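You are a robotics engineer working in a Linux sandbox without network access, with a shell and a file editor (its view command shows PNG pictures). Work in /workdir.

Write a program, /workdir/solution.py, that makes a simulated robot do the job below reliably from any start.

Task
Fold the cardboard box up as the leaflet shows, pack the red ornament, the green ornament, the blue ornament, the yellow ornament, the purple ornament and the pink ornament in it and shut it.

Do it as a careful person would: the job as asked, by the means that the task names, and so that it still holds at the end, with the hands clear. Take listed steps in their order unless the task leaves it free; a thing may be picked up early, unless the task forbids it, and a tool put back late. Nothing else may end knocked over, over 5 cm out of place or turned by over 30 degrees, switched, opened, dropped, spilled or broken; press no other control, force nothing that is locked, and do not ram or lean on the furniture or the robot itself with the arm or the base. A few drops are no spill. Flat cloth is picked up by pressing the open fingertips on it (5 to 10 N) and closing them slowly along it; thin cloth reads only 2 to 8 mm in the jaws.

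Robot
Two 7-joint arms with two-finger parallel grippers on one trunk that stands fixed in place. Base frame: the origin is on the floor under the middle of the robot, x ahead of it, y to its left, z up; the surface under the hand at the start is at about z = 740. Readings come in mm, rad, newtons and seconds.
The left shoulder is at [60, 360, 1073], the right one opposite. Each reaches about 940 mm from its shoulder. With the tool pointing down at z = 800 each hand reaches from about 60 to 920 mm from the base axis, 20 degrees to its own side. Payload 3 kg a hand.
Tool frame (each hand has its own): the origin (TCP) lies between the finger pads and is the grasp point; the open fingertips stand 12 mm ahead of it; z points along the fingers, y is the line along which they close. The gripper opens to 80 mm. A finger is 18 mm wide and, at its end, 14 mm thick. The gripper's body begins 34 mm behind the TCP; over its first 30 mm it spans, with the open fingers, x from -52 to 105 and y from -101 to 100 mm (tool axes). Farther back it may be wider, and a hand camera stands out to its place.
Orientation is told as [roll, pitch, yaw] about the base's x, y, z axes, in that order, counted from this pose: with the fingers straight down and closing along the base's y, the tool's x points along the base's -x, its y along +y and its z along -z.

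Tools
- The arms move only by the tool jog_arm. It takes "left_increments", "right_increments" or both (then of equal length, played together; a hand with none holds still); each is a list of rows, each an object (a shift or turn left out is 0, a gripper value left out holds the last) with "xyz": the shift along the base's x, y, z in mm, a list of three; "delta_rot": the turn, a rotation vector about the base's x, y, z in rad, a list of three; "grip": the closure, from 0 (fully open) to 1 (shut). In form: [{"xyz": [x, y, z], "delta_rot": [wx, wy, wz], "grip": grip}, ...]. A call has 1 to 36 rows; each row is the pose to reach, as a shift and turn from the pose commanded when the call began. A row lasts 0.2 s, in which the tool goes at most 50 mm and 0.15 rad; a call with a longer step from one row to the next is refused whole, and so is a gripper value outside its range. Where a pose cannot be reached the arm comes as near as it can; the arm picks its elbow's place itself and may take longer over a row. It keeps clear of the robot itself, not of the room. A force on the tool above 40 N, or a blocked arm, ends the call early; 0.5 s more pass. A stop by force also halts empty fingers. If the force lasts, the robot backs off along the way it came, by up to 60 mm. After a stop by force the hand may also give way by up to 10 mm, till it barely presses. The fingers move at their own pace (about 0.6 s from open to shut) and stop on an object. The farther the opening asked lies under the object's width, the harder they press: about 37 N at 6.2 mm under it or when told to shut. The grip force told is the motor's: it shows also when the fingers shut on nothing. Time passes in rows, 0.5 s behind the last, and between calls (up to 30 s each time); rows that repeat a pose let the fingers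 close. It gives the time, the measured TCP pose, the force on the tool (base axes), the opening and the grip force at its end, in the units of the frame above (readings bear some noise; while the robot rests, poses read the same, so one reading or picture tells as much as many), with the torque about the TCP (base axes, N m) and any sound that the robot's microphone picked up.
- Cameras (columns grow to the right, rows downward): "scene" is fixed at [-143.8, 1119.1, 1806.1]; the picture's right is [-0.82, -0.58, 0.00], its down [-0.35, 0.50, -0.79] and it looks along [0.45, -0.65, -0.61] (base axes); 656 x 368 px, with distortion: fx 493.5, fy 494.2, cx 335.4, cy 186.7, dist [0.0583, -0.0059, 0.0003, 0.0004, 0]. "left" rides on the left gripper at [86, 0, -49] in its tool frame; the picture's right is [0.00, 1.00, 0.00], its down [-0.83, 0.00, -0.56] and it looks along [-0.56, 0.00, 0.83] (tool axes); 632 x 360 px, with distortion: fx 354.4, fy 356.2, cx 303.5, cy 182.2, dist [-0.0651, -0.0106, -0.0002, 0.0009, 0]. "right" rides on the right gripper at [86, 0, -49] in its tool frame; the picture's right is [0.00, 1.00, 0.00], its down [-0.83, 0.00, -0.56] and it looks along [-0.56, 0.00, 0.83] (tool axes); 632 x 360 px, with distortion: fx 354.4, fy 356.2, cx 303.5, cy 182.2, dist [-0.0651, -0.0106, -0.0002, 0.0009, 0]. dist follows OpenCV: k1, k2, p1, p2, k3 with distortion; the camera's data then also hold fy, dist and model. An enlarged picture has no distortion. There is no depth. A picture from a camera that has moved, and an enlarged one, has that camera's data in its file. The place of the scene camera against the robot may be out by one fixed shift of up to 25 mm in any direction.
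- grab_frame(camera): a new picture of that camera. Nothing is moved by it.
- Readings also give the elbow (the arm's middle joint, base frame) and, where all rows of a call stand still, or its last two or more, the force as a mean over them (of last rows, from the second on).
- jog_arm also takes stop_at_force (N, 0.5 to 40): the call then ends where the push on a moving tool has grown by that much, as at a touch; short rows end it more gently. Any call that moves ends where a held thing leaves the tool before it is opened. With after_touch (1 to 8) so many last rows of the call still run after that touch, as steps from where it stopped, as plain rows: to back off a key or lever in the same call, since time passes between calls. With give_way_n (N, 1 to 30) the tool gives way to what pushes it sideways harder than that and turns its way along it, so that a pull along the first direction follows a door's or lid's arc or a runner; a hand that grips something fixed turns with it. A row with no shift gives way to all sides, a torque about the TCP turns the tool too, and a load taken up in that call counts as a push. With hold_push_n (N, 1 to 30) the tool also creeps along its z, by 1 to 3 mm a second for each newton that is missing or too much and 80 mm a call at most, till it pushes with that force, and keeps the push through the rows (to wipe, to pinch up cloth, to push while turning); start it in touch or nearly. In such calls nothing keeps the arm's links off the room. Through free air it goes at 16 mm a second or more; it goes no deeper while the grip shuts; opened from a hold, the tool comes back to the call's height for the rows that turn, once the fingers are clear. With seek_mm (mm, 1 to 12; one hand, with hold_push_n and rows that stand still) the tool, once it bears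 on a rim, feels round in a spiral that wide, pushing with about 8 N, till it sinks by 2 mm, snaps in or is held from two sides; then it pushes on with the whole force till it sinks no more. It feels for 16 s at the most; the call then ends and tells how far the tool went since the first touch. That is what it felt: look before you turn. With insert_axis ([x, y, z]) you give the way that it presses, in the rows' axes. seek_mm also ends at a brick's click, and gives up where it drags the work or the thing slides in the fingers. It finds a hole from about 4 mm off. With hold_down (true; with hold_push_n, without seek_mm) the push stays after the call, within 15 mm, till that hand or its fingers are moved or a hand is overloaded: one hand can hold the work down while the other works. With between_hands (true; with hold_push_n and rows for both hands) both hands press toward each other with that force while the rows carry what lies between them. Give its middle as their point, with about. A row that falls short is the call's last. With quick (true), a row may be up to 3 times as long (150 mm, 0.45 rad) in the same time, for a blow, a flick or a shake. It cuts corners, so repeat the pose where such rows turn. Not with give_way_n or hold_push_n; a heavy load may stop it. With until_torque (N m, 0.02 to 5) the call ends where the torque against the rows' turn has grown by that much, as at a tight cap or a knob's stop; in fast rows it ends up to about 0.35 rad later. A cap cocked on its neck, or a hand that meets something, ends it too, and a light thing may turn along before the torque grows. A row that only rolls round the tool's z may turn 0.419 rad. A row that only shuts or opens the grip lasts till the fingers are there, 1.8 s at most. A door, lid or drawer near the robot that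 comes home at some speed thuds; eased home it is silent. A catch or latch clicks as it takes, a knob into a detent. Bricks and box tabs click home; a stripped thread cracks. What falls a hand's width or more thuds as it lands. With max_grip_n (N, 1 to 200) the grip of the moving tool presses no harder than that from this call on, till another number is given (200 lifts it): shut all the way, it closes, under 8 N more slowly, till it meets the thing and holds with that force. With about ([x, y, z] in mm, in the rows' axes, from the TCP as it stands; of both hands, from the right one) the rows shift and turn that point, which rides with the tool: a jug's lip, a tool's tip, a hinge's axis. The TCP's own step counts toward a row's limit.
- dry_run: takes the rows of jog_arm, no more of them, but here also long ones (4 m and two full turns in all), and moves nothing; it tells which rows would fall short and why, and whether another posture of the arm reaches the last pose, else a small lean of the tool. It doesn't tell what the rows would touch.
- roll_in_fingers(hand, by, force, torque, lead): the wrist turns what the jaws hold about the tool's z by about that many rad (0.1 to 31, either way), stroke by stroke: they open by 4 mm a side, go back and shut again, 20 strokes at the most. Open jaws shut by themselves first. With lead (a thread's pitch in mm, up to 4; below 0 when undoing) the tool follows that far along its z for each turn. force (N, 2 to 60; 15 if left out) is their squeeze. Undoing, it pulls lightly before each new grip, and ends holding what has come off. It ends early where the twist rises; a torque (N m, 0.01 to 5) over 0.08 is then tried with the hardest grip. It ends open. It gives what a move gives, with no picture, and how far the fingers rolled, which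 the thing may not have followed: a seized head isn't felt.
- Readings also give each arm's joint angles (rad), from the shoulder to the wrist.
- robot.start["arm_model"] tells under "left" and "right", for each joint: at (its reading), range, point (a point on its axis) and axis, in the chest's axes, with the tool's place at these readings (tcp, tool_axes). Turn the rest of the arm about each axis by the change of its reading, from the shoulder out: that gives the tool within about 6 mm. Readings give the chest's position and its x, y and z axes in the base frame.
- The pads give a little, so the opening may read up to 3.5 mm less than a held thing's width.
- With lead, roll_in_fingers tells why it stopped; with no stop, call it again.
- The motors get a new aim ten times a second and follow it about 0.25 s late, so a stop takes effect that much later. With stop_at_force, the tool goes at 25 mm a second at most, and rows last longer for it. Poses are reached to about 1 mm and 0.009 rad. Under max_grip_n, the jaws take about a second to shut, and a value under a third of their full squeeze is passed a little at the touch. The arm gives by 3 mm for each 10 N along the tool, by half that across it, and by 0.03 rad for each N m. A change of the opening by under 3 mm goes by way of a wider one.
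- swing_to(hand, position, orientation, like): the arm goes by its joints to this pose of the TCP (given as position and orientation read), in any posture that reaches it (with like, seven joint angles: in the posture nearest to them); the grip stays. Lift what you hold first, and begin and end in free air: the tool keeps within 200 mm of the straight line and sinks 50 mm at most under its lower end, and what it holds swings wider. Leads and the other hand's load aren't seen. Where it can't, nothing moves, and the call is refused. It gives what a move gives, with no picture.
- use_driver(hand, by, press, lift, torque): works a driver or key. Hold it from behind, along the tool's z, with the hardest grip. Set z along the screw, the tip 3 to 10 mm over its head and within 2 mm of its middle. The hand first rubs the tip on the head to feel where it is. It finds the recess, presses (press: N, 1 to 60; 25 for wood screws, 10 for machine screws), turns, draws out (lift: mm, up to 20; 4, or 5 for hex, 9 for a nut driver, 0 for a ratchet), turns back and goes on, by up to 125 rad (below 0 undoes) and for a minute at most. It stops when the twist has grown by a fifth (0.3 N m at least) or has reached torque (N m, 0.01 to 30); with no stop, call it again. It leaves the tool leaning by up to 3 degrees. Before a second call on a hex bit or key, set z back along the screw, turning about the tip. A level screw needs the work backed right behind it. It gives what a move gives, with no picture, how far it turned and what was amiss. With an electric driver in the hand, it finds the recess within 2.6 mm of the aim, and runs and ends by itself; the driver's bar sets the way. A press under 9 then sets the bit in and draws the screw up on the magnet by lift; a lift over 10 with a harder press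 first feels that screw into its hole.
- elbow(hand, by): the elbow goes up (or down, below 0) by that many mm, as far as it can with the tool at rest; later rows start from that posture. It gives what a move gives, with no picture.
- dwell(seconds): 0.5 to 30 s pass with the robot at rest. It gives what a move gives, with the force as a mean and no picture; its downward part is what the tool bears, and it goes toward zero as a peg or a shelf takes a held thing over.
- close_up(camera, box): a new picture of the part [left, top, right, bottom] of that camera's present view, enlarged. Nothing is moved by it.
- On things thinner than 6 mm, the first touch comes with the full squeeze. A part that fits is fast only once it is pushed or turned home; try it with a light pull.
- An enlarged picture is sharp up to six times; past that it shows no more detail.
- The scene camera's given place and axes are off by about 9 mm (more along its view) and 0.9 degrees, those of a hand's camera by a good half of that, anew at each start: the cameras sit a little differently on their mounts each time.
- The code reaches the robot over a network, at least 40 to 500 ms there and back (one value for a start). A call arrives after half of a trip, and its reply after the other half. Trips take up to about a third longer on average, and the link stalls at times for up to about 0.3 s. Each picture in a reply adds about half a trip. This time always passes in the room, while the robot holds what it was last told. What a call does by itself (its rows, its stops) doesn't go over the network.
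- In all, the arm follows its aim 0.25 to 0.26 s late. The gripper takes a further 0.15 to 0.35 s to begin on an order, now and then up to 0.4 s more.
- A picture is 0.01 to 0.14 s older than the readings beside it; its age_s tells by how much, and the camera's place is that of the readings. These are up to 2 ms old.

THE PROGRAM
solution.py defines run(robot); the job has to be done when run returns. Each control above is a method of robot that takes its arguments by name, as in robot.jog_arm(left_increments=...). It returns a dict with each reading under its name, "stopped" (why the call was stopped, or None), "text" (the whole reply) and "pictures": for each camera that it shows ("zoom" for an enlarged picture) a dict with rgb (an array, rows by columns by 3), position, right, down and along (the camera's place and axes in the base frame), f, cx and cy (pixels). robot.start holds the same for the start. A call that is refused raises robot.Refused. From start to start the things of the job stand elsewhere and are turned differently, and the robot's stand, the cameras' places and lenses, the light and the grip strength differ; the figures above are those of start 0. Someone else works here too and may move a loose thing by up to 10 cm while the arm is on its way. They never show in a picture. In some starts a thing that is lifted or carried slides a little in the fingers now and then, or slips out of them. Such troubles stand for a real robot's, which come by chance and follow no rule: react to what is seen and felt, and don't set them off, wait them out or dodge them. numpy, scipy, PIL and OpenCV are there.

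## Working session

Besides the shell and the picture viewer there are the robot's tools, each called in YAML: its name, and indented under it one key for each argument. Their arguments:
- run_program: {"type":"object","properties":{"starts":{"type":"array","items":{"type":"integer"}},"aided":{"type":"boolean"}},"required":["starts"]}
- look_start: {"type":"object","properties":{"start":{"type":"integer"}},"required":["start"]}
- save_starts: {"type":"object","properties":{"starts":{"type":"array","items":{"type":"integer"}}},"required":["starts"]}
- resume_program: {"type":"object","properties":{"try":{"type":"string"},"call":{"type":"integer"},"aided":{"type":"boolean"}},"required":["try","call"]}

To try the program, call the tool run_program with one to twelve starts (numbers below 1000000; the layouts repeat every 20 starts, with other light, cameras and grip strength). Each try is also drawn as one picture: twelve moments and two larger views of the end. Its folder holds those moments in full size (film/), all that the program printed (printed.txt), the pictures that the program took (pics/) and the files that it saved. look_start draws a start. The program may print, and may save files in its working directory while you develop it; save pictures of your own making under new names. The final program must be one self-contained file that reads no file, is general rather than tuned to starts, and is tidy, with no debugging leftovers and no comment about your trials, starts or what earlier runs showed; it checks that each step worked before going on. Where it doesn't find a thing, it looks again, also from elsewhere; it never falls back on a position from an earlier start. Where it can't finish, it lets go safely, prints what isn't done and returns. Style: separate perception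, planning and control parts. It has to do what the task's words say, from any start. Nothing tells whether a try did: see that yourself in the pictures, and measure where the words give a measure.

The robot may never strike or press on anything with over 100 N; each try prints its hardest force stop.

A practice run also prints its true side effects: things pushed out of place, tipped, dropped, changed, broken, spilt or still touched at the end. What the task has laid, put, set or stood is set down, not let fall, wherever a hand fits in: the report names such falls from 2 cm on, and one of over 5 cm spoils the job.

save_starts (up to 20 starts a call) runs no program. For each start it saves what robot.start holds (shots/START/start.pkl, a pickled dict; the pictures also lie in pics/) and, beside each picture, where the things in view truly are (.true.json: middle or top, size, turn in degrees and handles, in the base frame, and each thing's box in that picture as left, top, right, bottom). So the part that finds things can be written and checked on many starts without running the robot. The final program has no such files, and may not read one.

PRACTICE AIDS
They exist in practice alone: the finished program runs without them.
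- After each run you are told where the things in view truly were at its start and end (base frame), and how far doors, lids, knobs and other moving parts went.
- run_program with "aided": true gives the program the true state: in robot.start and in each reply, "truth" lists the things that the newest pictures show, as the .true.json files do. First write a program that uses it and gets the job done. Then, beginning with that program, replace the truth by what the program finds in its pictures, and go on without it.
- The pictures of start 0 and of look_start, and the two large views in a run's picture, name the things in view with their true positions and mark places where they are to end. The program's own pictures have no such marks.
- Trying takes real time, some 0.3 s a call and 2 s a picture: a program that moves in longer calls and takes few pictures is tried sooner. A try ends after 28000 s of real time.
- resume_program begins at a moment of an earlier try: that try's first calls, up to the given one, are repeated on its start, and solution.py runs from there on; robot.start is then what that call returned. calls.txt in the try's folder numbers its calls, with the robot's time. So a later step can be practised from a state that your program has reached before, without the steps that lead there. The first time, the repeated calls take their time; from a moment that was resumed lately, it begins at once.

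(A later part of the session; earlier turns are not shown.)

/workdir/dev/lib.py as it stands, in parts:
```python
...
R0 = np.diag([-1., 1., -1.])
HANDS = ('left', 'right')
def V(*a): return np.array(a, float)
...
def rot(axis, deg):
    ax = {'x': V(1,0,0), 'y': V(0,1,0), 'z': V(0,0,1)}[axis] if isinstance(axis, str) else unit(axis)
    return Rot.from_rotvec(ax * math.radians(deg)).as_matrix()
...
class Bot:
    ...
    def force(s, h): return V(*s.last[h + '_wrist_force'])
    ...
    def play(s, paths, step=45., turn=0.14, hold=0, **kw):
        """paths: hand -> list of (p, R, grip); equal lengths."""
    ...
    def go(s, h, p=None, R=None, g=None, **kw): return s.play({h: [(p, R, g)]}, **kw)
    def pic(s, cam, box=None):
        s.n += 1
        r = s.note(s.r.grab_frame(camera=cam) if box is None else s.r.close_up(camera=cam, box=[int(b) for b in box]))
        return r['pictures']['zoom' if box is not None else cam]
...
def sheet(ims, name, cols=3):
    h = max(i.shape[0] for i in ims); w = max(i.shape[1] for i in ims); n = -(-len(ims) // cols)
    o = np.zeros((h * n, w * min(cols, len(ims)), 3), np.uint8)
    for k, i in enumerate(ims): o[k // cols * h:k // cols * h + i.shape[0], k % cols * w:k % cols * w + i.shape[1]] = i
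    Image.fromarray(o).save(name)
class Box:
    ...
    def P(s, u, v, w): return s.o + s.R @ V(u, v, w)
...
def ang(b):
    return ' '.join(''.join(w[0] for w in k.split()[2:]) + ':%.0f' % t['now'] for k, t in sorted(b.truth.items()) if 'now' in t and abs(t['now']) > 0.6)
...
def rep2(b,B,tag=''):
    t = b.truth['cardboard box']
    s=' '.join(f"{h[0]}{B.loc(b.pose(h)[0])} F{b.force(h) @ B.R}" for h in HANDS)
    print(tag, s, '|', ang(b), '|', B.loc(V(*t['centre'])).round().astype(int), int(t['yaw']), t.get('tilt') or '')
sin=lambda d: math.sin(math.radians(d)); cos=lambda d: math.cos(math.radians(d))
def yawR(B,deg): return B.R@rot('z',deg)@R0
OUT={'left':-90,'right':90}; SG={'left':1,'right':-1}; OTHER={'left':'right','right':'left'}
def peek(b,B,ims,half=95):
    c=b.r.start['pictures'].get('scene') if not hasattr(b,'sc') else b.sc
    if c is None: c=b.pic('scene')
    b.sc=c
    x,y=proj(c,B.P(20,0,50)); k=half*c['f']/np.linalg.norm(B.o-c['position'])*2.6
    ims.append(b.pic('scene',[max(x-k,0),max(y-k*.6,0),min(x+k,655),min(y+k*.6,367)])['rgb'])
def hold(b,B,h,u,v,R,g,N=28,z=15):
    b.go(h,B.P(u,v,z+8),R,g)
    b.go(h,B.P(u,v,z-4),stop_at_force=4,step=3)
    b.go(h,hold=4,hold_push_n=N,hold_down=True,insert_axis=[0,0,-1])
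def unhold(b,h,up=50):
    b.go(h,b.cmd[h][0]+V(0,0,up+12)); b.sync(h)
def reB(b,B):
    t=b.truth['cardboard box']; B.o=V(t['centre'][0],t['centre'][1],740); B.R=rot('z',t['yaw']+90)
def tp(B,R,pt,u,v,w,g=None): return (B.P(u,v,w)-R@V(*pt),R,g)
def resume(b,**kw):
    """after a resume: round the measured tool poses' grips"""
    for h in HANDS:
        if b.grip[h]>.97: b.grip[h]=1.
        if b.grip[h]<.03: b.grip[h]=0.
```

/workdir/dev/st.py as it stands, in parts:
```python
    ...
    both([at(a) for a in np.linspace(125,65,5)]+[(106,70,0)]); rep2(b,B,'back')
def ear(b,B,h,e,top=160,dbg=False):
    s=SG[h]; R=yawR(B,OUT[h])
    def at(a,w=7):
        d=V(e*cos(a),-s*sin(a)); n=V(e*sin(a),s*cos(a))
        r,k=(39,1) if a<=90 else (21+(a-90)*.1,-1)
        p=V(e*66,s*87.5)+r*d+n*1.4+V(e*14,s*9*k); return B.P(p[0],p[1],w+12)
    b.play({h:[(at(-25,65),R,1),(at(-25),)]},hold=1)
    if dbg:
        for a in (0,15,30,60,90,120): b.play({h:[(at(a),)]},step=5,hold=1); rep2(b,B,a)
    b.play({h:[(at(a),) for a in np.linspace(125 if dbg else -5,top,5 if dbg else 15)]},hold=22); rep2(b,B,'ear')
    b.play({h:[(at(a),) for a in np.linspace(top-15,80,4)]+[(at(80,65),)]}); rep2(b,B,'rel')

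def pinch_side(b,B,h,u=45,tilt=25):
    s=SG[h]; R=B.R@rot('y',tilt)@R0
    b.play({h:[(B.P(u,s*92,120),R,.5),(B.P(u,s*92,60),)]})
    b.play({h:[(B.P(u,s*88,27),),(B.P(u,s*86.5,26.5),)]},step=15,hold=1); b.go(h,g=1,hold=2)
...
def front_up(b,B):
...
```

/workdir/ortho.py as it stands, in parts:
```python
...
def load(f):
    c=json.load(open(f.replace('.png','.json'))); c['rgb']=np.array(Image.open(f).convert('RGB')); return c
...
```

View /workdir/runs/027_start0/film.png

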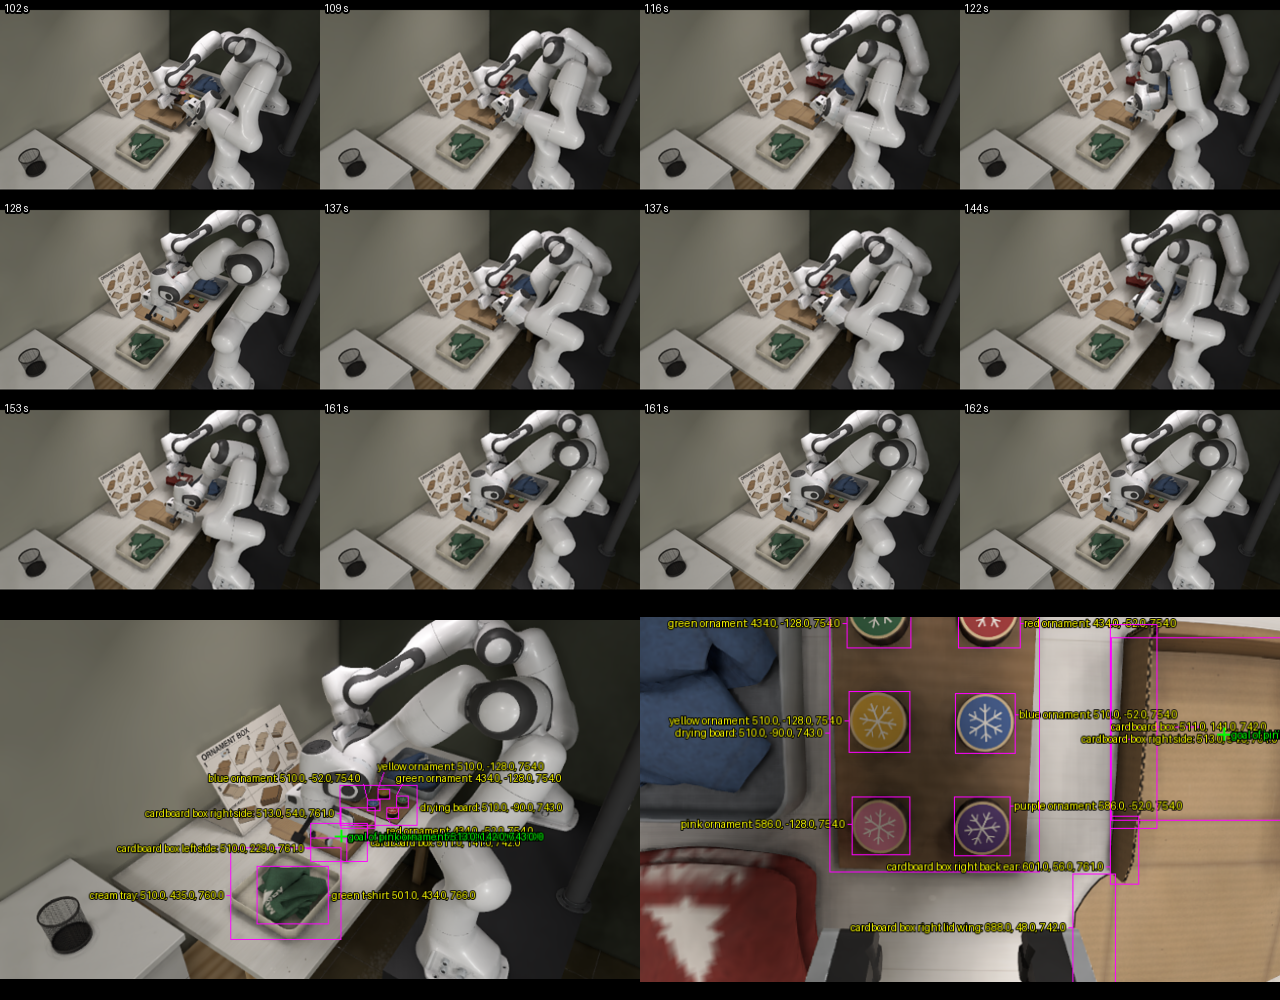

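```bash
cd /workdir; cat runs/027_start0/printed.txt; cat dev/e10.py; python3 -c "
import json;d=json.load(open('shots/0/pics/000_scene.true.json'))
for t in (d if isinstance(d,list) else d.get('things',d)): print(t)
" | cut -c1-330
```

```text
72 [-49.6  48.3] 44.4 [-0.5  3.1] fw:72 iw:46 lfe:106 ls:76 rs:89 wt:55 1.0
84 [-39.7  42.8] 44.5 [0.  6.5] fw:85 iw:46 lfe:126 ls:84 rs:89 wt:55 1.0
124 [-37.   39.2] 46.1 [ 7.8 17. ] fw:90 iw:47 lfe:137 ls:91 rs:89 wt:55 0.0
  # 12 stopped in row 2 (left hand): touch
140 [-37.9  41.5] 38.2 [0.5 6.7] fw:83 iw:53 lfe:121 ls:86 rs:81 wt:52 1.0
  # 13 stopped in row 4 (left hand): the force on the tool passed its limit at 52 N (the readings are from after the stop); the commanded pose is now the measured one
152 [-35.4  38.8] 35.2 [0.6 2.2] fw:90 iw:72 lfe:128 ls:92 rs:80 wt:35 2.0
  # 14 stopped in row 2 (left hand): the force on the tool passed its limit at 42 N (the readings are from after the stop); the commanded pose is now the measured one
shut [-39.5  36.5] 25.3 [-0.9  3.7] fw:91 iw:93 lfe:117 ls:92 rs:81 wt:22 4.0
  # 15 stopped in row 3 (left hand): the force on the tool passed its limit at 44 N (the readings are from after the stop); the commanded pose is now the measured one
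light [-35.4  29.8] 41.8 [-0.   0.8] fw:85 iw:69 lfe:97 ls:87 rs:82 wt:53 -0.0
press [-59.9   8.6] 12.0 [-0.6  1.4] fw:89 iw:105 lfe:89 ls:87 rs:87 wt:70 -1.0
  # 17 heard: click, click
press [-60.6   4.2] 9.3 [-0.5  8.8] fw:89 iw:99 lfe:89 ls:88 rs:88 wt:81 1.0
hard [-61.9   6. ] 9.0 [-1.4 -0.7] fw:89 iw:99 lfe:89 ls:88 rs:88 wt:81 0.0
open [-46.3   8.3] 40.0 [0.2 0.1] fw:89 iw:98 lfe:89 ls:88 rs:88 wt:80 -1.0
up [-46.8  79. ] 40.0 [-0.5  0.5] fw:89 iw:98 lfe:89 ls:88 rs:88 wt:80 -1.0
def run(robot):
    b=Bot(robot); b.pic('scene'); B=Box(b); ims=[]
    resume(b)
    v=0
    def W(u,w,t,o,out=0):
        return tp(B,B.R@rot('y',-t)@rot('z',-90)@R0,(0,o/2+out,12),u,v,w,1-o/80)
    def go(pts,tag,**kw):
        r=b.play({'left':pts},**kw); p,R=b.pose('left'); t=b.truth['cardboard box']; o=b.last['left_opening']
        print(tag,B.loc(p+R@V(0,o/2,12))[[0,2]],o,(b.force('left')@B.R)[[0,2]],ang(b),B.loc(V(*t['centre'])).round()[0])
    def K(fw,psi,r):
        wt=psi/2; d=lambda a:V(-cos(a),sin(a))
        return V(-69,1.4)+39*d(fw)+6*d(fw+wt)+r*d(fw+psi)+1.4*d(fw+psi-90)
    RH=B.R@rot('y',25)@R0
    b.play({'right':[(B.P(45,-92,120),RH,.5),(B.P(45,-92,60),RH,.5)],'left':[W(-80,130,30,44),W(-80,100,30,44)]})
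    b.play({'right':[(B.P(45,-88,27),),(B.P(45,-86.5,27),)]},step=15,hold=1); b.go('right',g=1,hold=2); b.pic('left'); b.pic('right')
    go([W(*K(*k,29),30,44) for k in ((50,85),(52,100),(62,103),(72,104))],72,hold=1,step=10)
    go([W(*K(*k,29),30,44) for k in ((80,105),(84,108))],84,hold=1)
    go([W(*K(*k,29),25,44) for k in ((85,116),(85,124))],124,hold=1,stop_at_force=15)
    b.go('right',g=.5,hold=2); b.play({'right':[(B.P(70,-90,90),),(B.P(70,-220,200),)]})
    go([W(*K(86,132,29),12,38),W(*K(88,140,29),0,30)],140,hold=1,stop_at_force=15)
    go([W(*K(89,152,29),0,23)],152,hold=2)
    go([W(-66,13,0,0)],'shut',hold=3)
    go([W(-66,13,0,0)],'light',hold=3,max_grip_n=9)
    go([W(-66,7,0,0)],'press',hold=3,step=2)
    go([W(-66,2,0,0)],'press',hold=3,step=2)
    go([W(-66,7,0,0)],'hard',hold=3,max_grip_n=200)
    go([W(-46,9,0,40)],'open',hold=3)
    go([W(-46,80,0,40)],'up',hold=3); b.go('left',B.P(-66,220,200)); peek(b,B,ims)
    sheet(ims,'s.png',2)
{'name': 'cardboard box', 'centre': [513.0, 139.0, 741.0], 'size': [173.0, 138.0, 3.0], 'yaw': -89.0, 'tilt': 0, 'foot_top_z': [740.0, 743.0], 'box': [318, 200, 384, 247]}
{'name': 'red ornament', 'centre': [434.0, -52.0, 754.0], 'size': [42.0, 42.0, 16.0], 'yaw': -90.0, 'tilt': 0, 'foot_top_z': [746.0, 762.0], 'box': [396, 192, 408, 203]}
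{'name': 'cardboard box inside', 'top': [515.0, 139.0, 743.0], 'size': [146.0, 101.0], 'yaw': -89.0}
{'name': 'green ornament', 'centre': [434.0, -128.0, 754.0], 'size': [42.0, 42.0, 16.0], 'yaw': -73.0, 'tilt': 0, 'foot_top_z': [746.0, 762.0], 'box': [406, 180, 418, 192]}
{'name': 'blue ornament', 'centre': [510.0, -52.0, 754.0], 'size': [42.0, 42.0, 16.0], 'yaw': -56.0, 'tilt': 0, 'foot_top_z': [746.0, 762.0], 'box': [376, 184, 389, 195]}
{'name': 'yellow ornament', 'centre': [510.0, -128.0, 754.0], 'size': [42.0, 42.0, 16.0], 'yaw': -39.0, 'tilt': 0, 'foot_top_z': [746.0, 762.0], 'box': [387, 173, 399, 183]}
{'name': 'purple ornament', 'centre': [586.0, -52.0, 754.0], 'size': [42.0, 42.0, 16.0], 'yaw': -22.0, 'tilt': 0, 'foot_top_z': [746.0, 762.0], 'box': [358, 176, 371, 188]}
{'name': 'pink ornament', 'centre': [586.0, -128.0, 754.0], 'size': [42.0, 42.0, 16.0], 'yaw': -5.0, 'tilt': 0, 'foot_top_z': [746.0, 762.0], 'box': [369, 167, 381, 177]}
{'name': 'cardboard box left side', 'centre': [512.0, 245.0, 741.0], 'moves': 'turns', 'axis': [1.0, 0.01, 0.0], 'pivot': [512.0, 226.0, 741.0], 'now': 0.0, 'shut_open': [90.0, 0.0], 'box': [311, 230, 354, 255]}
{'name': 'cardboard box left front ear', 'centre': [422.0, 244.0, 741.0], 'handles': [[404.0, 236.0, 741.0]], 'moves': 'turns', 'axis': [-0.01, 1.0, 0.0], 'pivot': [447.0, 245.0, 741.0], 'now': 0.0, 'shut_open': [90.0, 0.0], 'box': [347, 247, 368, 259]}
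{'name': 'cardboard box left back ear', 'centre': [600.0, 246.0, 741.0], 'handles': [[617.0, 238.0, 741.0]], 'moves': 'turns', 'axis': [0.01, -1.0, 0.0], 'pivot': [578.0, 246.0, 741.0], 'now': 0.0, 'shut_open': [90.0, 0.0], 'box': [302, 225, 318, 237]}
{'name': 'blue t-shirt', 'centre': [477.0, -310.0, 766.0], 'corners': [[492.0, -415.0, 758.0], [565.0, -350.0, 754.0], [467.0, -205.0, 758.0], [371.0, -287.0, 756.0]], 'top_z': 804.0, 'box': [396, 136, 452, 174]}
{'name': 'cardboard box front wall', 'centre': [424.0, 138.0, 741.0], 'moves': 'turns', 'axis': [-0.01, 1.0, 0.0], 'pivot': [444.0, 138.0, 741.0], 'now': -0.0, 'shut_open': [90.0, 0.0], 'box': [355, 216, 394, 253]}
{'name': 'cardboard box back wall', 'centre': [602.0, 140.0, 741.0], 'moves': 'turns', 'axis': [0.01, -1.0, 0.0], 'pivot': [582.0, 140.0, 741.0], 'now': -0.0, 'shut_open': [90.0, 0.0], 'box': [308, 196, 347, 229]}
{'name': 'cardboard box wall top', 'centre': [402.0, 138.0, 741.0], 'moves': 'turns', 'axis': [-0.01, 1.0, 0.0], 'pivot': [405.0, 138.0, 741.0], 'now': -0.0, 'shut_open': [90.0, 0.0], 'box': [367, 221, 395, 253]}
{'name': 'folded red t-shirt', 'centre': [713.0, -272.0, 770.0], 'size': [180.0, 199.0, 20.0], 'yaw': -89.0, 'tilt': 0, 'foot_top_z': [760.0, 781.0], 'box': [360, 133, 396, 156]}
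```

```bash
cd /workdir; cat > dev/s2.py <<'E'
def pinch_front(b,B,h,v=58):
    s=SG[h]; R=yawR(B,OUT[h])
    b.play({h:[(B.P(-66,s*v,110),R,.5),(B.P(-66,s*v,50),)]}); b.go(h,B.P(-66,s*v,27),step=12,hold=1); b.go(h,g=1,hold=1)
def unpinch_front(b,B,h,v=58):
    s=SG[h]; b.go(h,g=.5,hold=1); b.go(h,B.P(-66,s*v,100))
def back_up(b,B):
    R=B.R@rot('x',-5)@rot('z',90)@R0
    def at(a,v,lid=None):
        lid=min(a*.6,10) if lid is None else lid
        p=V(69,0)+39*V(cos(a),sin(a))+95*V(cos(a+lid),sin(a+lid))
        return tp(B,R,(-9,0,12),p[0],v,p[1]-.6,1)
    v=-119
    b.play({'right':[tp(B,R,(-9,0,12),203,v,w,1) for w in (80,30,12)]}); b.play({'right':[at(0,v)]},step=4,hold=1)
    v=-109.5; b.play({'right':[at(0,v)]},step=3,hold=2); rep2(b,B,'pre')
    for A in ((2,4,6,9,12),(16,20,25,30),(36,42,48,54,60),(66,72,78,84,90)):
        v+=np.clip((b.force('right')@B.R)[1]+8,-5,5)*.45
        b.play({'right':[at(a,v) for a in A]},hold=1); rep2(b,B,A[-1])
    b.play({'right':[at(91,v,14)]},hold=20); rep2(b,B,'hold')
    b.play({'right':[at(a,v,l) for a,l in ((80,8),(70,5),(60,2),(53,0))]+[at(53,-125,0)]},hold=1); rep2(b,B,'rel')
E
cat > dev/e11.py <<'E'
def run(robot):
    b=Bot(robot); b.go('left',V(480,330,1020),rot('z',-90)@rot('y',-25)@R0); b.pic('scene'); b.pic('left'); B=Box(b); resume(b)
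    print(ang(b))
    pinch_front(b,B,'right'); reB(b,B); ear(b,B,'left',1)
    b.go('left',B.P(60,150,110)); unpinch_front(b,B,'right'); b.go('right',B.P(40,-140,110))
    pinch_front(b,B,'left'); reB(b,B); ear(b,B,'right',1)
    back_up(b,B)
    b.go('right',B.P(150,-200,200)); ims=[]; peek(b,B,ims); sheet(ims,'s.png')
E
./mk dev/st.py dev/s2.py dev/e11.py
```

```text
(no output)
```

resume_program:
  try: "027_start0"
  call: 95
  aided: true

```text
start 0: the program ran to its end; ended at 227 s after 33 calls; force stops 3, the hardest at 48 N; side effects: tee green is still touched; picture: runs/031_start0/film.png
truly, at the start (base frame, mm): cardboard box middle [513.0, 139.0, 741.0], turned -89.0 degrees; red ornament middle [434.0, -52.0, 754.0], turned -90.0 degrees; cardboard box inside top [515.0, 139.0, 743.0], turned -89.0 degrees; green ornament middle [434.0, -128.0, 754.0], turned -73.0 degrees; blue ornament middle [510.0, -52.0, 754.0], turned -56.0 degrees; yellow ornament middle [510.0, -128.0, 754.0], turned -39.0 degrees; purple ornament middle [586.0, -52.0, 754.0], turned -22.0 degrees; pink ornament middle [586.0, -128.0, 754.0], turned -5.0 degrees; cardboard box left side middle [512.0, 245.0, 741.0], turned to 0.0 degrees (shut 90.0, open 0.0); cardboard box left front ear middle [422.0, 244.0, 741.0], turned to 0.0 degrees (shut 90.0, open 0.0); cardboard box left back ear middle [600.0, 246.0, 741.0], turned to 0.0 degrees (shut 90.0, open 0.0); blue t-shirt middle [477.0, -310.0, 766.0]; cardboard box front wall middle [424.0, 138.0, 741.0], turned to -0.0 degrees (shut 90.0, open 0.0); cardboard box back wall middle [602.0, 140.0, 741.0], turned to -0.0 degrees (shut 90.0, open 0.0); cardboard box wall top middle [402.0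, 138.0, 741.0], turned to -0.0 degrees (shut 90.0, open 0.0); folded red t-shirt middle [713.0, -272.0, 770.0], turned -89.0 degrees
truly, at the end (base frame, mm): cardboard box middle [479.0, 266.0, 773.0], turned -107.0 degrees; red ornament middle [434.0, -52.0, 754.0], turned -90.0 degrees; cardboard box inside top [481.0, 265.0, 774.0], turned -107.0 degrees; green ornament middle [434.0, -128.0, 754.0], turned -73.0 degrees; blue ornament middle [510.0, -52.0, 754.0], turned -56.0 degrees; yellow ornament middle [510.0, -128.0, 754.0], turned -39.0 degrees; purple ornament middle [586.0, -52.0, 754.0], turned -22.0 degrees; pink ornament middle [586.0, -128.0, 754.0], turned -5.0 degrees; cardboard box left side middle [506.0, 350.0, 808.0], turned to 72.5 degrees (shut 90.0, open 0.0); cream tray middle [485.0, 434.0, 760.0], turned -89.0 degrees; green t-shirt middle [478.0, 441.0, 764.0]; cardboard box left front ear middle [435.0, 345.0, 814.0], turned to 88.3 degrees (shut 90.0, open 0.0); cardboard box left back ear middle [590.0, 325.0, 802.0], turned to 0.3 degrees (shut 90.0, open 0.0); cardboard box front wall middle [398.0, 288.0, 789.0], turned to 35.2 degrees (shut 90.0, open 0.0); cardboard box inner wall middle [396.0, 283.0, 817.0], turned to 67.2 degrees (shut 90.0, open 0.0); cardboard box back wall middle [564.0, 241.0, 768.0], turned to 0.3 degrees (shut 90.0, open 0.0)
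truly, parts that move: cardboard box left side turns from 90 (shut) to 0 (open) degrees: 0 at the start, 0 to 92.4 on the way, 72.5 at the end; cardboard box left front ear turns from 90 (shut) to 0 (open) degrees: 0 at the start, 0 to 130.7 on the way, 88.3 at the end; cardboard box left back ear turns from 90 (shut) to 0 (open) degrees: 0 at the start, 0 to 0.3 on the way, 0.3 at the end; cardboard box front wall turns from 90 (shut) to 0 (open) degrees: -0 at the start, -0 to 90.1 on the way, 35.2 at the end; cardboard box back wall turns from 90 (shut) to 0 (open) degrees: -0 at the start, -1.3 to 0.7 on the way, 0.3 at the end; cardboard box wall top turns from 90 (shut) to 0 (open) degrees: -0 at the start, -0 to 56.4 on the way, 41.9 at the end; cardboard box right back ear turns from 90 (shut) to 0 (open) degrees: -0.2 at the start, -0.2 to 8.7 on the way, 1.2 at the end; cardboard box right side turns from 90 (shut) to 0 (open) degrees: 76.7 at the start, 76 to 89.8 on the way, 76 at the end
fw:53 iw:67 lfe:86 ls:75 rfe:87 rs:76 wt:42
  # 4 right hand out of reach, approached as far as the arm can: row 11 (row 11: the arm would meet the other arm; short by 15.0 mm and 0.052 rad)
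  # 7 stopped in row 8 (right hand): the held thing left the tool; the commanded pose is now the measured one
ear l[53.4 67.2 22.4] F[-0.5 -0.  -0.1] r[-107.   -72.1   91.3] F[ 0.   0.2 -0.1] | fw:28 iw:69 lfe:86 ls:71 rfe:87 rs:76 wt:43 | [-35 -56  32] -125 12
rel l[87.6 58.3 80.3] F[ 0.5 -0.7  0.2] r[-106.9  -72.1   91.1] F[ 0.4 -1.4 -0.4] | fw:28 iw:68 lfe:86 ls:71 rfe:87 rs:76 wt:42 | [-34 -58  32] -125 13
ear l[-81.1 113.   30. ] F[-11.3  11.5  -0.5] r[ 72.  -76.8  85.6] F[10.7 -8.5  4.9] | fw:24 iw:69 lfe:88 ls:92 l:1 rbe:9 rfe:87 rs:76 wt:41 | [-51  10  64] -115 29
rel l[-77.  108.7  30.7] F[-0.1  0.2  1. ] r[100.  -64.9 142.9] F[-0.8 -0.  -0.2] | fw:35 iw:69 lfe:88 ls:72 l:1 rbe:1 rfe:87 rs:76 wt:41 | [-36   0  33] -107 11
pre l[-77.  108.9  30.8] F[ 0.2 -0.3  0.4] r[ 215.7 -125.3   76.1] F[-0.6 -0.4  0.2] | fw:35 iw:67 lfe:88 ls:72 l:1 rbe:1 rfe:87 rs:76 wt:41 | [-36   0  33] -107 11
12 l[-77.  108.8  30.8] F[-0.   0.2  0.3] r[ 208.9 -123.5  116. ] F[ 1.2 -0.6  0.2] | fw:35 iw:67 lfe:88 ls:72 l:1 rbe:1 rfe:87 rs:76 wt:41 | [-36   0  33] -107 11
30 l[-77.  108.8  30.7] F[ 0.1 -0.2  0.5] r[ 187.1 -120.9  157.4] F[-1.1 -0.3 -0.1] | fw:35 iw:67 lfe:88 ls:72 l:1 rbe:1 rfe:87 rs:76 wt:41 | [-36   0  33] -107 11
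60 l[-77.  108.8  30.8] F[ 0.5 -1.   0.3] r[ 134.7 -119.3  199.4] F[ 0.2  0.1 -0.3] | fw:35 iw:67 lfe:88 ls:72 l:1 rbe:1 rfe:87 rs:76 wt:41 | [-36   0  33] -107 11
90 l[-77.  108.8  30.7] F[ 0.6 -0.6  0. ] r[  65.1 -116.1  209.2] F[-0.1  0.2  0.8] | fw:35 iw:67 lfe:88 ls:72 l:1 rbe:1 rfe:87 rs:76 wt:41 | [-36   0  33] -107 11
hold l[-77.  108.8  30.8] F[-0.2  0.5  0.1] r[  55.5 -116.2  208. ] F[-0.3  0.3  0.2] | fw:35 iw:67 lfe:88 ls:72 l:1 rbe:1 rfe:87 rs:76 wt:41 | [-36   0  33] -107 11
rel l[-77.1 109.1  30.7] F[-0.4  0.  -0.3] r[ 160.8 -140.5  184.3] F[-0.1  0.  -0.5] | fw:35 iw:67 lfe:88 ls:72 l:1 rbe:1 rfe:87 rs:76 wt:41 | [-36   0  33] -107 11
```

```bash
cd /workdir; wc -l runs/027_start0/calls.txt runs/031_start0/calls.txt; head -5 runs/027_start0/calls.txt; sed -n 50,82p runs/027_start0/calls.txt | tr '\n' ';'; echo; sed -n 74,102p runs/031_start0/calls.txt | tr '\n' ';'
```

```text
  97 runs/027_start0/calls.txt
 128 runs/031_start0/calls.txt
 225 total
1 1.4 s jog_arm
2 1.5 s grab_frame
3 2.9 s jog_arm
4 6.5 s jog_arm
5 8.1 s jog_arm
50 98.1 s jog_arm;51 99.8 s jog_arm;52 102.3 s jog_arm;53 103.7 s jog_arm;54 103.8 s grab_frame;55 104.8 s jog_arm;56 106.4 s jog_arm;57 107.6 s jog_arm;58 109.0 s jog_arm;59 110.2 s jog_arm;60 111.9 s jog_arm;61 114.1 s jog_arm;62 116.0 s jog_arm;63 117.1 s jog_arm;64 117.2 s grab_frame;65 117.3 s close_up;66 118.8 s jog_arm;67 119.8 s jog_arm;68 120.9 s jog_arm;69 122.3 s jog_arm;70 122.4 s close_up;71 123.4 s jog_arm;72 124.8 s jog_arm;73 126.4 s jog_arm;74 128.2 s jog_arm;75 128.2 s grab_frame;76 130.8 s jog_arm;77 132.4 s jog_arm;78 134.0 s jog_arm;79 134.1 s grab_frame;80 134.2 s grab_frame;81 136.7 s jog_arm;82 137.9 s jog_arm;
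74 128.2 s jog_arm;75 128.2 s grab_frame;76 130.8 s jog_arm;77 132.4 s jog_arm;78 134.0 s jog_arm;79 134.1 s grab_frame;80 134.2 s grab_frame;81 136.7 s jog_arm;82 137.8 s jog_arm;83 139.1 s jog_arm;84 140.7 s jog_arm;85 142.5 s jog_arm;86 143.6 s jog_arm;87 146.2 s jog_arm;88 147.2 s jog_arm;89 148.6 s jog_arm;90 152.2 s jog_arm;91 153.1 s jog_arm;92 155.3 s jog_arm;93 156.7 s jog_arm;94 158.3 s jog_arm;95 160.3 s jog_arm;96 161.7 s jog_arm;97 161.8 s grab_frame;98 161.9 s grab_frame;99 164.8 s jog_arm;100 166.0 s jog_arm;101 167.4 s jog_arm;102 169.5 s jog_arm;
```

View /workdir/runs/031_start0/film.png

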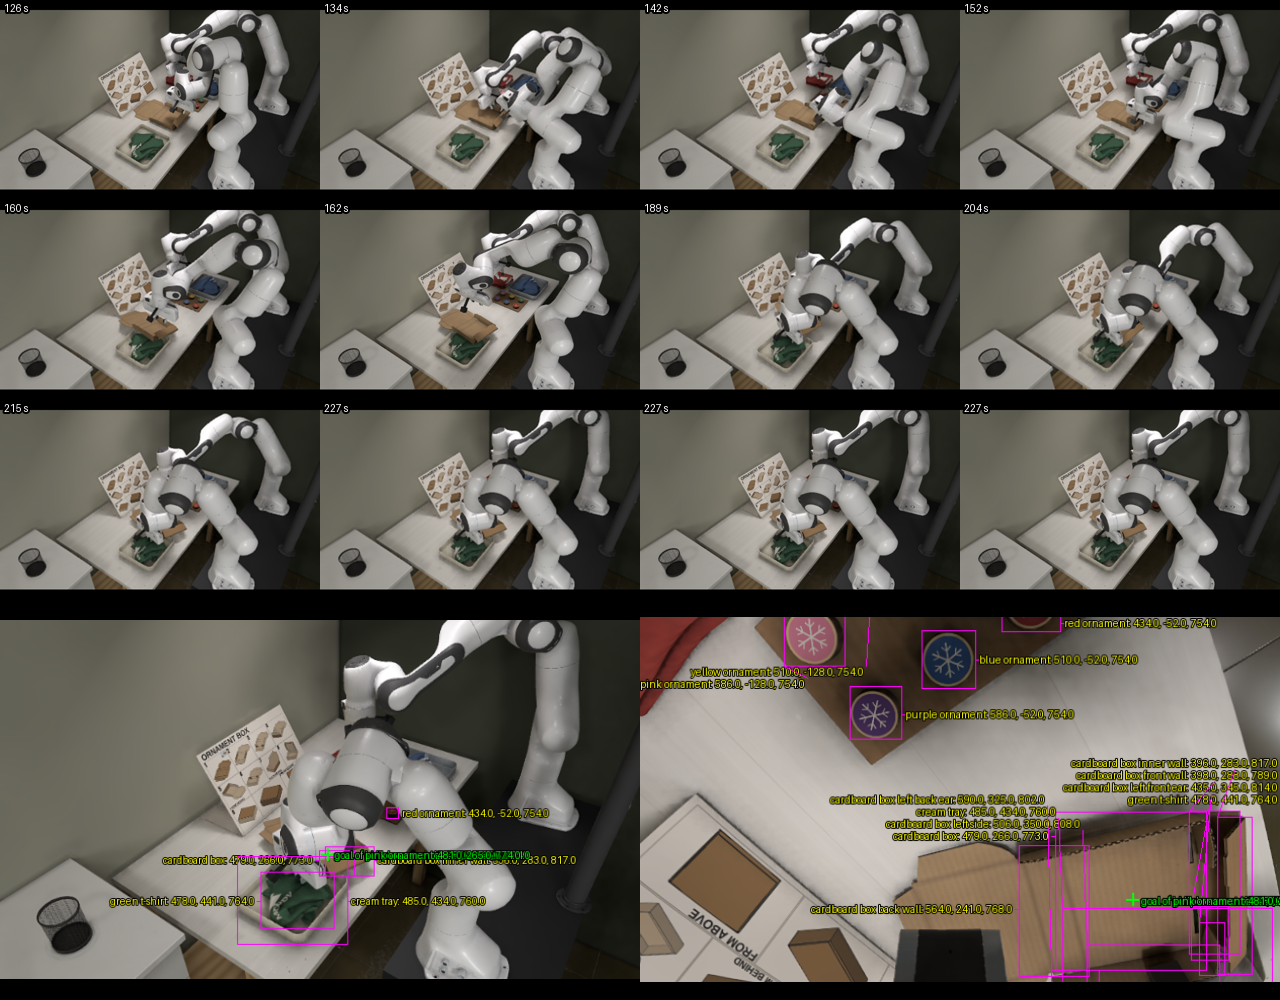

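```bash
cd /workdir; head -22 runs/030_start0/calls.txt | tr '\n' ';'; echo; sed -n '/^def run/,$p' runs/016_start0/solution.py; cat runs/016_start0/printed.txt | head -20
```

```text
1 1.4 s jog_arm;2 1.5 s grab_frame;3 2.9 s jog_arm;4 6.5 s jog_arm;5 8.1 s jog_arm;6 9.9 s jog_arm;7 11.3 s jog_arm;8 12.7 s jog_arm;9 15.3 s jog_arm;10 17.5 s jog_arm;11 25.3 s jog_arm;12 27.3 s jog_arm;13 29.2 s jog_arm;14 31.6 s jog_arm;15 33.2 s jog_arm;16 34.8 s jog_arm;17 36.2 s jog_arm;18 38.9 s jog_arm;19 40.9 s jog_arm;20 43.1 s jog_arm;21 44.7 s jog_arm;22 46.5 s jog_arm;
def run(robot):
    b=Bot(robot); B=Box(b); ims=[]
    resume(b); ear(b,B,'left',-1,dbg=True)
    unhold(b,'right'); b.play({'left':[(B.P(0,100,80),None,0),(B.P(100,50,80),None,0)],'right':[(B.P(0,-110,80),None,1),(B.P(-100,-110,80),None,1)]})
    reB(b,B); hold(b,B,'left',100,50,yawR(B,-90),0,N=20); ear(b,B,'right',-1)
    unhold(b,'left')
    b.play({'left':[(B.P(0,200,200),yawR(B,0),1)],'right':[(B.P(0,-200,200),yawR(B,0))]})
    peek(b,B,ims); rep2(b,B); sheet(ims,'s.png',2)
0 l[-118.8   97.3   18.6] F[0.5 1.9 0.7] r[ 99.  -49.4  15. ] F[-4.6 -4.8 20.1] | lfe:11 ls:74 rs:76 | [1 0 1] -89 
15 l[-117.9   87.9   19. ] F[-0.1  1.7  0.2] r[ 99.2 -49.7  15. ] F[-5.2 -4.3 19.9] | lfe:20 ls:74 rs:76 | [1 0 1] -89 
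30 l[-114.9   77.9   18.8] F[-1.5  0.3  0.8] r[ 99.2 -49.6  15. ] F[-3.8 -4.2 19.7] | lfe:35 ls:74 rs:76 | [1 0 1] -89 
60 l[-100.6   64.    18.6] F[-0.8 -0.4  1.6] r[ 99.3 -49.6  15. ] F[-4.6 -4.7 19.6] | lfe:67 ls:74 rs:76 | [1 0 1] -89 
90 l[-81.6  58.6  19.6] F[-0.6  0.5  0.9] r[ 99.3 -49.6  15. ] F[-4.3 -3.2 19.1] | lfe:110 ls:88 rs:76 | [1 0 1] -89 
120 l[-68.6  57.1  20. ] F[-0.4  0.4  1. ] r[ 99.4 -49.5  15. ] F[-4.6 -4.  19.3] | lfe:128 ls:78 rs:76 | [1 0 1] -89 
ear l[-53.3  67.9  19.1] F[-0.9 -1.1 -0.1] r[ 99.6 -49.4  15. ] F[-2.6 -3.1 18.8] | lfe:155 ls:67 rs:76 | [1 0 1] -89 
rel l[-89.9  59.3  75.9] F[ 0.3  0.3 -0.1] r[ 99.6 -49.3  15. ] F[-2.8 -3.9 18.2] | lfe:89 ls:67 rs:76 | [1 0 1] -89 
  # 13 stopped in row 4 (left hand): touch
ear l[101.   48.9  15.1] F[-4.  2. 20.] r[-55.8 -67.   21.2] F[ 0.   0.8 -0.5] | lfe:89 ls:67 rfe:156 rs:75 | [0 0 1] -89 
  # 18 right hand out of reach, approached as far as the arm can: row 6 (row 6: the arm would meet the other arm; short by 18.0 mm and 0.0 rad)
rel l[101.1  48.8  15.1] F[-5.4  2.2 21.1] r[-89.5 -57.6  60.7] F[-1.3  0.8 -0.9] | lfe:89 ls:67 rfe:90 rs:75 | [0 0 1] -89 
 l[  2.6 198.6 200.6] F[ 0.2 -0.5 -0.3] r[  -0.8 -200.9  184.5] F[0.2 0.3 0.6] | lfe:89 ls:67 rfe:90 rs:73 | [0 0 2] -89 
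```

```bash
cd /workdir; cat >> dev/lib.py <<'E'
class Abort(Exception): pass
def A(b,name): return b.truth['cardboard box '+name]['now']
def need(ok,msg):
    if not ok: raise Abort(msg)
def run(robot):
    try: main(robot)
    except Abort as e: print('ABORT',e)
E
cat > dev/e12.py <<'E'
def main(robot):
    b=Bot(robot); b.pic('scene'); B=Box(b); resume(b)
    b.play({'left':[(B.P(0,125,100),None,0),(B.P(100,50,90),None,0)],'right':[(B.P(0,-125,100),None,1),(B.P(-100,-125,100),None,1)]}); b.pic('left'); b.pic('right')
    hold(b,B,'left',100,50,yawR(B,-90),0,N=20); ear(b,B,'right',-1); need(A(b,'right front ear')>84,'rfe')
    unhold(b,'left'); b.play({'left':[(B.P(0,125,90),None,1),(B.P(-100,125,90),None,1)],'right':[(B.P(0,-110,90),None,0),(B.P(100,-50,90),None,0)]})
    reB(b,B); hold(b,B,'right',100,-50,yawR(B,90),0,N=20); ear(b,B,'left',-1,top=125)
    b.play({'left':[(B.P(-40,115,77),),(B.P(-40,115,30),)]}); b.go('left',B.P(-40,96,30),step=8,hold=6); rep2(b,B,'side'); b.play({'left':[(B.P(-40,112,30),),(B.P(-40,112,90),),(B.P(-190,60,110),)]}); rep2(b,B,'side')
    unhold(b,'right'); reB(b,B); pinch_side(b,B,'right'); reB(b,B); rep2(b,B,'pinched')
    front_up(b,B)
E
./mk dev/st.py dev/s2.py dev/e12.py
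```

```text
(no output)
```

resume_program:
  try: "030_start0"
  call: 12
  aided: true

```text
start 0: the program ran to its end; ended at 99 s after 38 calls; force stops 1, the hardest at 40 N; side effects: ornament box inner is still touched; ornament box right side is still touched; picture: runs/032_start0/film.png
truly, at the start (base frame, mm): cardboard box middle [513.0, 139.0, 741.0], turned -89.0 degrees; red ornament middle [434.0, -52.0, 754.0], turned -90.0 degrees; cardboard box inside top [515.0, 139.0, 743.0], turned -89.0 degrees; green ornament middle [434.0, -128.0, 754.0], turned -73.0 degrees; blue ornament middle [510.0, -52.0, 754.0], turned -56.0 degrees; yellow ornament middle [510.0, -128.0, 754.0], turned -39.0 degrees; purple ornament middle [586.0, -52.0, 754.0], turned -22.0 degrees; pink ornament middle [586.0, -128.0, 754.0], turned -5.0 degrees; cardboard box left side middle [512.0, 245.0, 741.0], turned to 0.0 degrees (shut 90.0, open 0.0); cardboard box left front ear middle [422.0, 244.0, 741.0], turned to 0.0 degrees (shut 90.0, open 0.0); cardboard box left back ear middle [600.0, 246.0, 741.0], turned to 0.0 degrees (shut 90.0, open 0.0); blue t-shirt middle [477.0, -310.0, 766.0]; cardboard box front wall middle [424.0, 138.0, 741.0], turned to -0.0 degrees (shut 90.0, open 0.0); cardboard box back wall middle [602.0, 140.0, 741.0], turned to -0.0 degrees (shut 90.0, open 0.0); cardboard box wall top middle [402.0, 138.0, 741.0], turned to -0.0 degrees (shut 90.0, open 0.0); folded red t-shirt middle [713.0, -272.0, 770.0], turned -89.0 degrees
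truly, at the end (base frame, mm): cardboard box middle [525.0, 142.0, 743.0], turned -92.0 degrees; cardboard box inside top [527.0, 142.0, 744.0], turned -92.0 degrees; blue ornament middle [510.0, -52.0, 754.0], turned -56.0 degrees; purple ornament middle [586.0, -52.0, 754.0], turned -22.0 degrees; cardboard box inner wall middle [454.0, 143.0, 808.0], turned to 5.1 degrees (shut 90.0, open 0.0); cardboard box right back ear middle [611.0, 52.0, 761.0], turned to -2.7 degrees (shut 90.0, open 0.0); cardboard box right side middle [523.0, 56.0, 762.0], turned to 90.2 degrees (shut 90.0, open 0.0); cardboard box wall top middle [452.0, 144.0, 786.0], turned to 6.2 degrees (shut 90.0, open 0.0); cardboard box front wall middle [454.0, 144.0, 763.0], turned to 83.8 degrees (shut 90.0, open 0.0); cardboard box right front ear middle [460.0, 81.0, 762.0], turned to 95.2 degrees (shut 90.0, open 0.0); cardboard box back wall middle [614.0, 140.0, 742.0], turned to 0.3 degrees (shut 90.0, open 0.0); cardboard box right lid wing middle [697.0, 41.0, 742.0], turned to 0.8 degrees (shut 90.0, open 0.0); cardboard box left side middle [528.0, 231.0, 763.0], turned to 83.5 degrees (shut 90.0, open 0.0); cardboard box lid middle [697.0, 137.0, 742.0], turned to 0.1 degrees (shut 90.0, open 0.0); drying board middle [510.0, -90.0, 743.0], turned -90.0 degrees; cardboard box left back ear middle [616.0, 228.0, 763.0], turned to -0.0 degrees (shut 90.0, open 0.0)
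truly, parts that move: cardboard box left side turns from 90 (shut) to 0 (open) degrees: 0 at the start, 0 to 142.1 on the way, 83.5 at the end; cardboard box left front ear turns from 90 (shut) to 0 (open) degrees: 0 at the start, -12.4 to 94.9 on the way, 88.4 at the end; cardboard box left back ear turns from 90 (shut) to 0 (open) degrees: 0 at the start, -12.7 to 0 on the way, -0 at the end; cardboard box front wall turns from 90 (shut) to 0 (open) degrees: -0 at the start, -0 to 83.8 on the way, 83.8 at the end; cardboard box back wall turns from 90 (shut) to 0 (open) degrees: -0 at the start, -0.3 to 0.3 on the way, 0.3 at the end; cardboard box wall top turns from 90 (shut) to 0 (open) degrees: -0 at the start, -0 to 11.9 on the way, 6.2 at the end; cardboard box right side turns from 90 (shut) to 0 (open) degrees: 0 at the start, -0.1 to 144 on the way, 90.2 at the end; cardboard box right back ear turns from 90 (shut) to 0 (open) degrees: 0 at the start, -17.2 to 0.1 on the way, -2.7 at the end
  # 6 stopped in row 4 (left hand): touch
ear l[102.   49.7  15. ] F[-3.5  3.6 19.9] r[-55.6 -67.   20.7] F[-0.8  0.4  2.3] | ls:81 rbe:-3 rfe:163 rs:90 | [4 0 1] -89 
  # 11 right hand out of reach, approached as far as the arm can: row 6 (row 6: the arm would meet the other arm; short by 25.0 mm and 0.0 rad)
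rel l[102.   49.7  15. ] F[-3.1  3.5 21.4] r[-89.4 -57.1  53. ] F[-0.  -1.  -0.4] | ls:81 rbe:-3 rfe:95 rs:82 | [4 0 1] -89 
  # 14 stopped in row 2 (right hand): the force on the tool passed its limit at 40 N (the readings are from after the stop); the commanded pose is now the measured one
  # 15 stopped in row 2 (right hand): touch
ear l[-70.5  60.2  21.6] F[-17.1   5.8   7.7] r[106.4 -52.3  15.2] F[10.7 -4.7 19.3] | lfe:95 ls:96 rbe:-3 rfe:95 rlw:1 rs:82 | [11  3  1] -92 
rel l[-86.   57.5  78.5] F[-0.3  0.3 -0.9] r[105.  -51.4  15. ] F[ 3.3 -6.3 20.6] | lfe:95 ls:96 rbe:-3 rfe:95 rlw:1 rs:82 | [9 3 1] -92 
side l[-39.8  98.4  32.1] F[-4.2 10.5  2.1] r[104.6 -51.3  15. ] F[ 4.2 -5.7 19.6] | lfe:95 ls:96 rbe:-3 rfe:95 rlw:1 rs:82 | [8 2 1] -91 
side l[-186.5   57.5  112.4] F[-0.  -1.  -0.4] r[104.2 -51.4  14.9] F[ 3.6 -4.8 19.9] | lfe:95 ls:96 rbe:-3 rfe:95 rlw:1 rs:82 | [8 2 1] -91 
pinched l[-195.2   47.9  112.3] F[1.  0.3 0.5] r[ 44.5 -87.   25.3] F[0.2 0.2 0. ] | lfe:95 ls:96 rbe:-3 rfe:95 rlw:1 rs:90 | [0 0 2] -91 
58 [-123.4   69.7] 43.6 [-4.9  4.9] fw:48 iw:10 lfe:95 ls:96 rbe:-3 rfe:95 rlw:1 rs:90 wt:12 3.0
up [-82.6  74. ] 44.2 [-1.5 -0.6] fw:84 iw:5 lfe:88 ls:84 rbe:-3 rfe:95 rlw:1 rs:90 wt:6 1.0
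```

```bash
cd /workdir; python3 - <<'E'
import re
s=open('dev/st.py').read()
a=s.index('def ear('); z=s.index('def pinch_side')
s=s[:a]+'''def ear(b,B,h,e,top=160,dbg=False):
    s=SG[h]
    def at(a,w=13,t=10):
        d=V(e*cos(a),-s*sin(a),0); n=V(e*sin(a),s*cos(a),0)
        r,k=(39,1) if a<=90 else (21+(a-90)*.1,-1)
        p=V(e*66,s*88,w)+r*d+n*1.4
        R=B.R@rot(np.cross(V(0,0,1),n),t)@rot('z',OUT[h])@R0
        return tp(B,R,(-9*k,-e*s*14,12),*p,1)
    b.play({h:[at(-25,70),at(-25,30),at(-25,18),at(-25)]})
    if dbg:
        for a in (0,30,60,80,100,120): b.play({h:[at(a)]},step=6,hold=1); rep2(b,B,a)
    b.play({h:[at(a) for a in np.linspace(125 if dbg else -5,top,5 if dbg else 15)]},hold=22); rep2(b,B,'ear')
    b.play({h:[at(a) for a in np.linspace(top-15,min(top/2-5,80),4)]+[at(min(top/2-5,80),60)]}); rep2(b,B,'rel')

'''+s[z:]
open('dev/st.py','w').write(s)
s=open('dev/lib.py').read()
s=s.replace('''    b.go(h,B.P(u,v,z+8),R,g)
''','''    R=B.R@rot('x',-SG[h]*12)@B.R.T@R; z+=2
    b.play({h:[(B.P(u,v,z+45),R,g),(B.P(u,v,z+20),),(B.P(u,v,z+10),),(B.P(u,v,z+6),)]})
''')
open('dev/lib.py','w').write(s)
s=open('dev/e12.py').read()
s=s.replace("ear(b,B,'right',-1)","ear(b,B,'right',-1,dbg=True)").replace("top=125)","top=125,dbg=True)")
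open('dev/e12.py','w').write(s)
E
./mk dev/st.py dev/s2.py dev/e12.py; python3 -c "
import sys; sys.path.insert(0,'.')
from solution import *
for h in HANDS: R=rot('z',OUT[h])@R0; print(h,R[:,0],R[:,1], rot('x',-SG[h]*12)@V(0,0,1))"
```

```text
left [-0.  1.  0.] [1. 0. 0.] [0.  0.2 1. ]
right [-0. -1.  0.] [-1.  0.  0.] [ 0.  -0.2  1. ]
```

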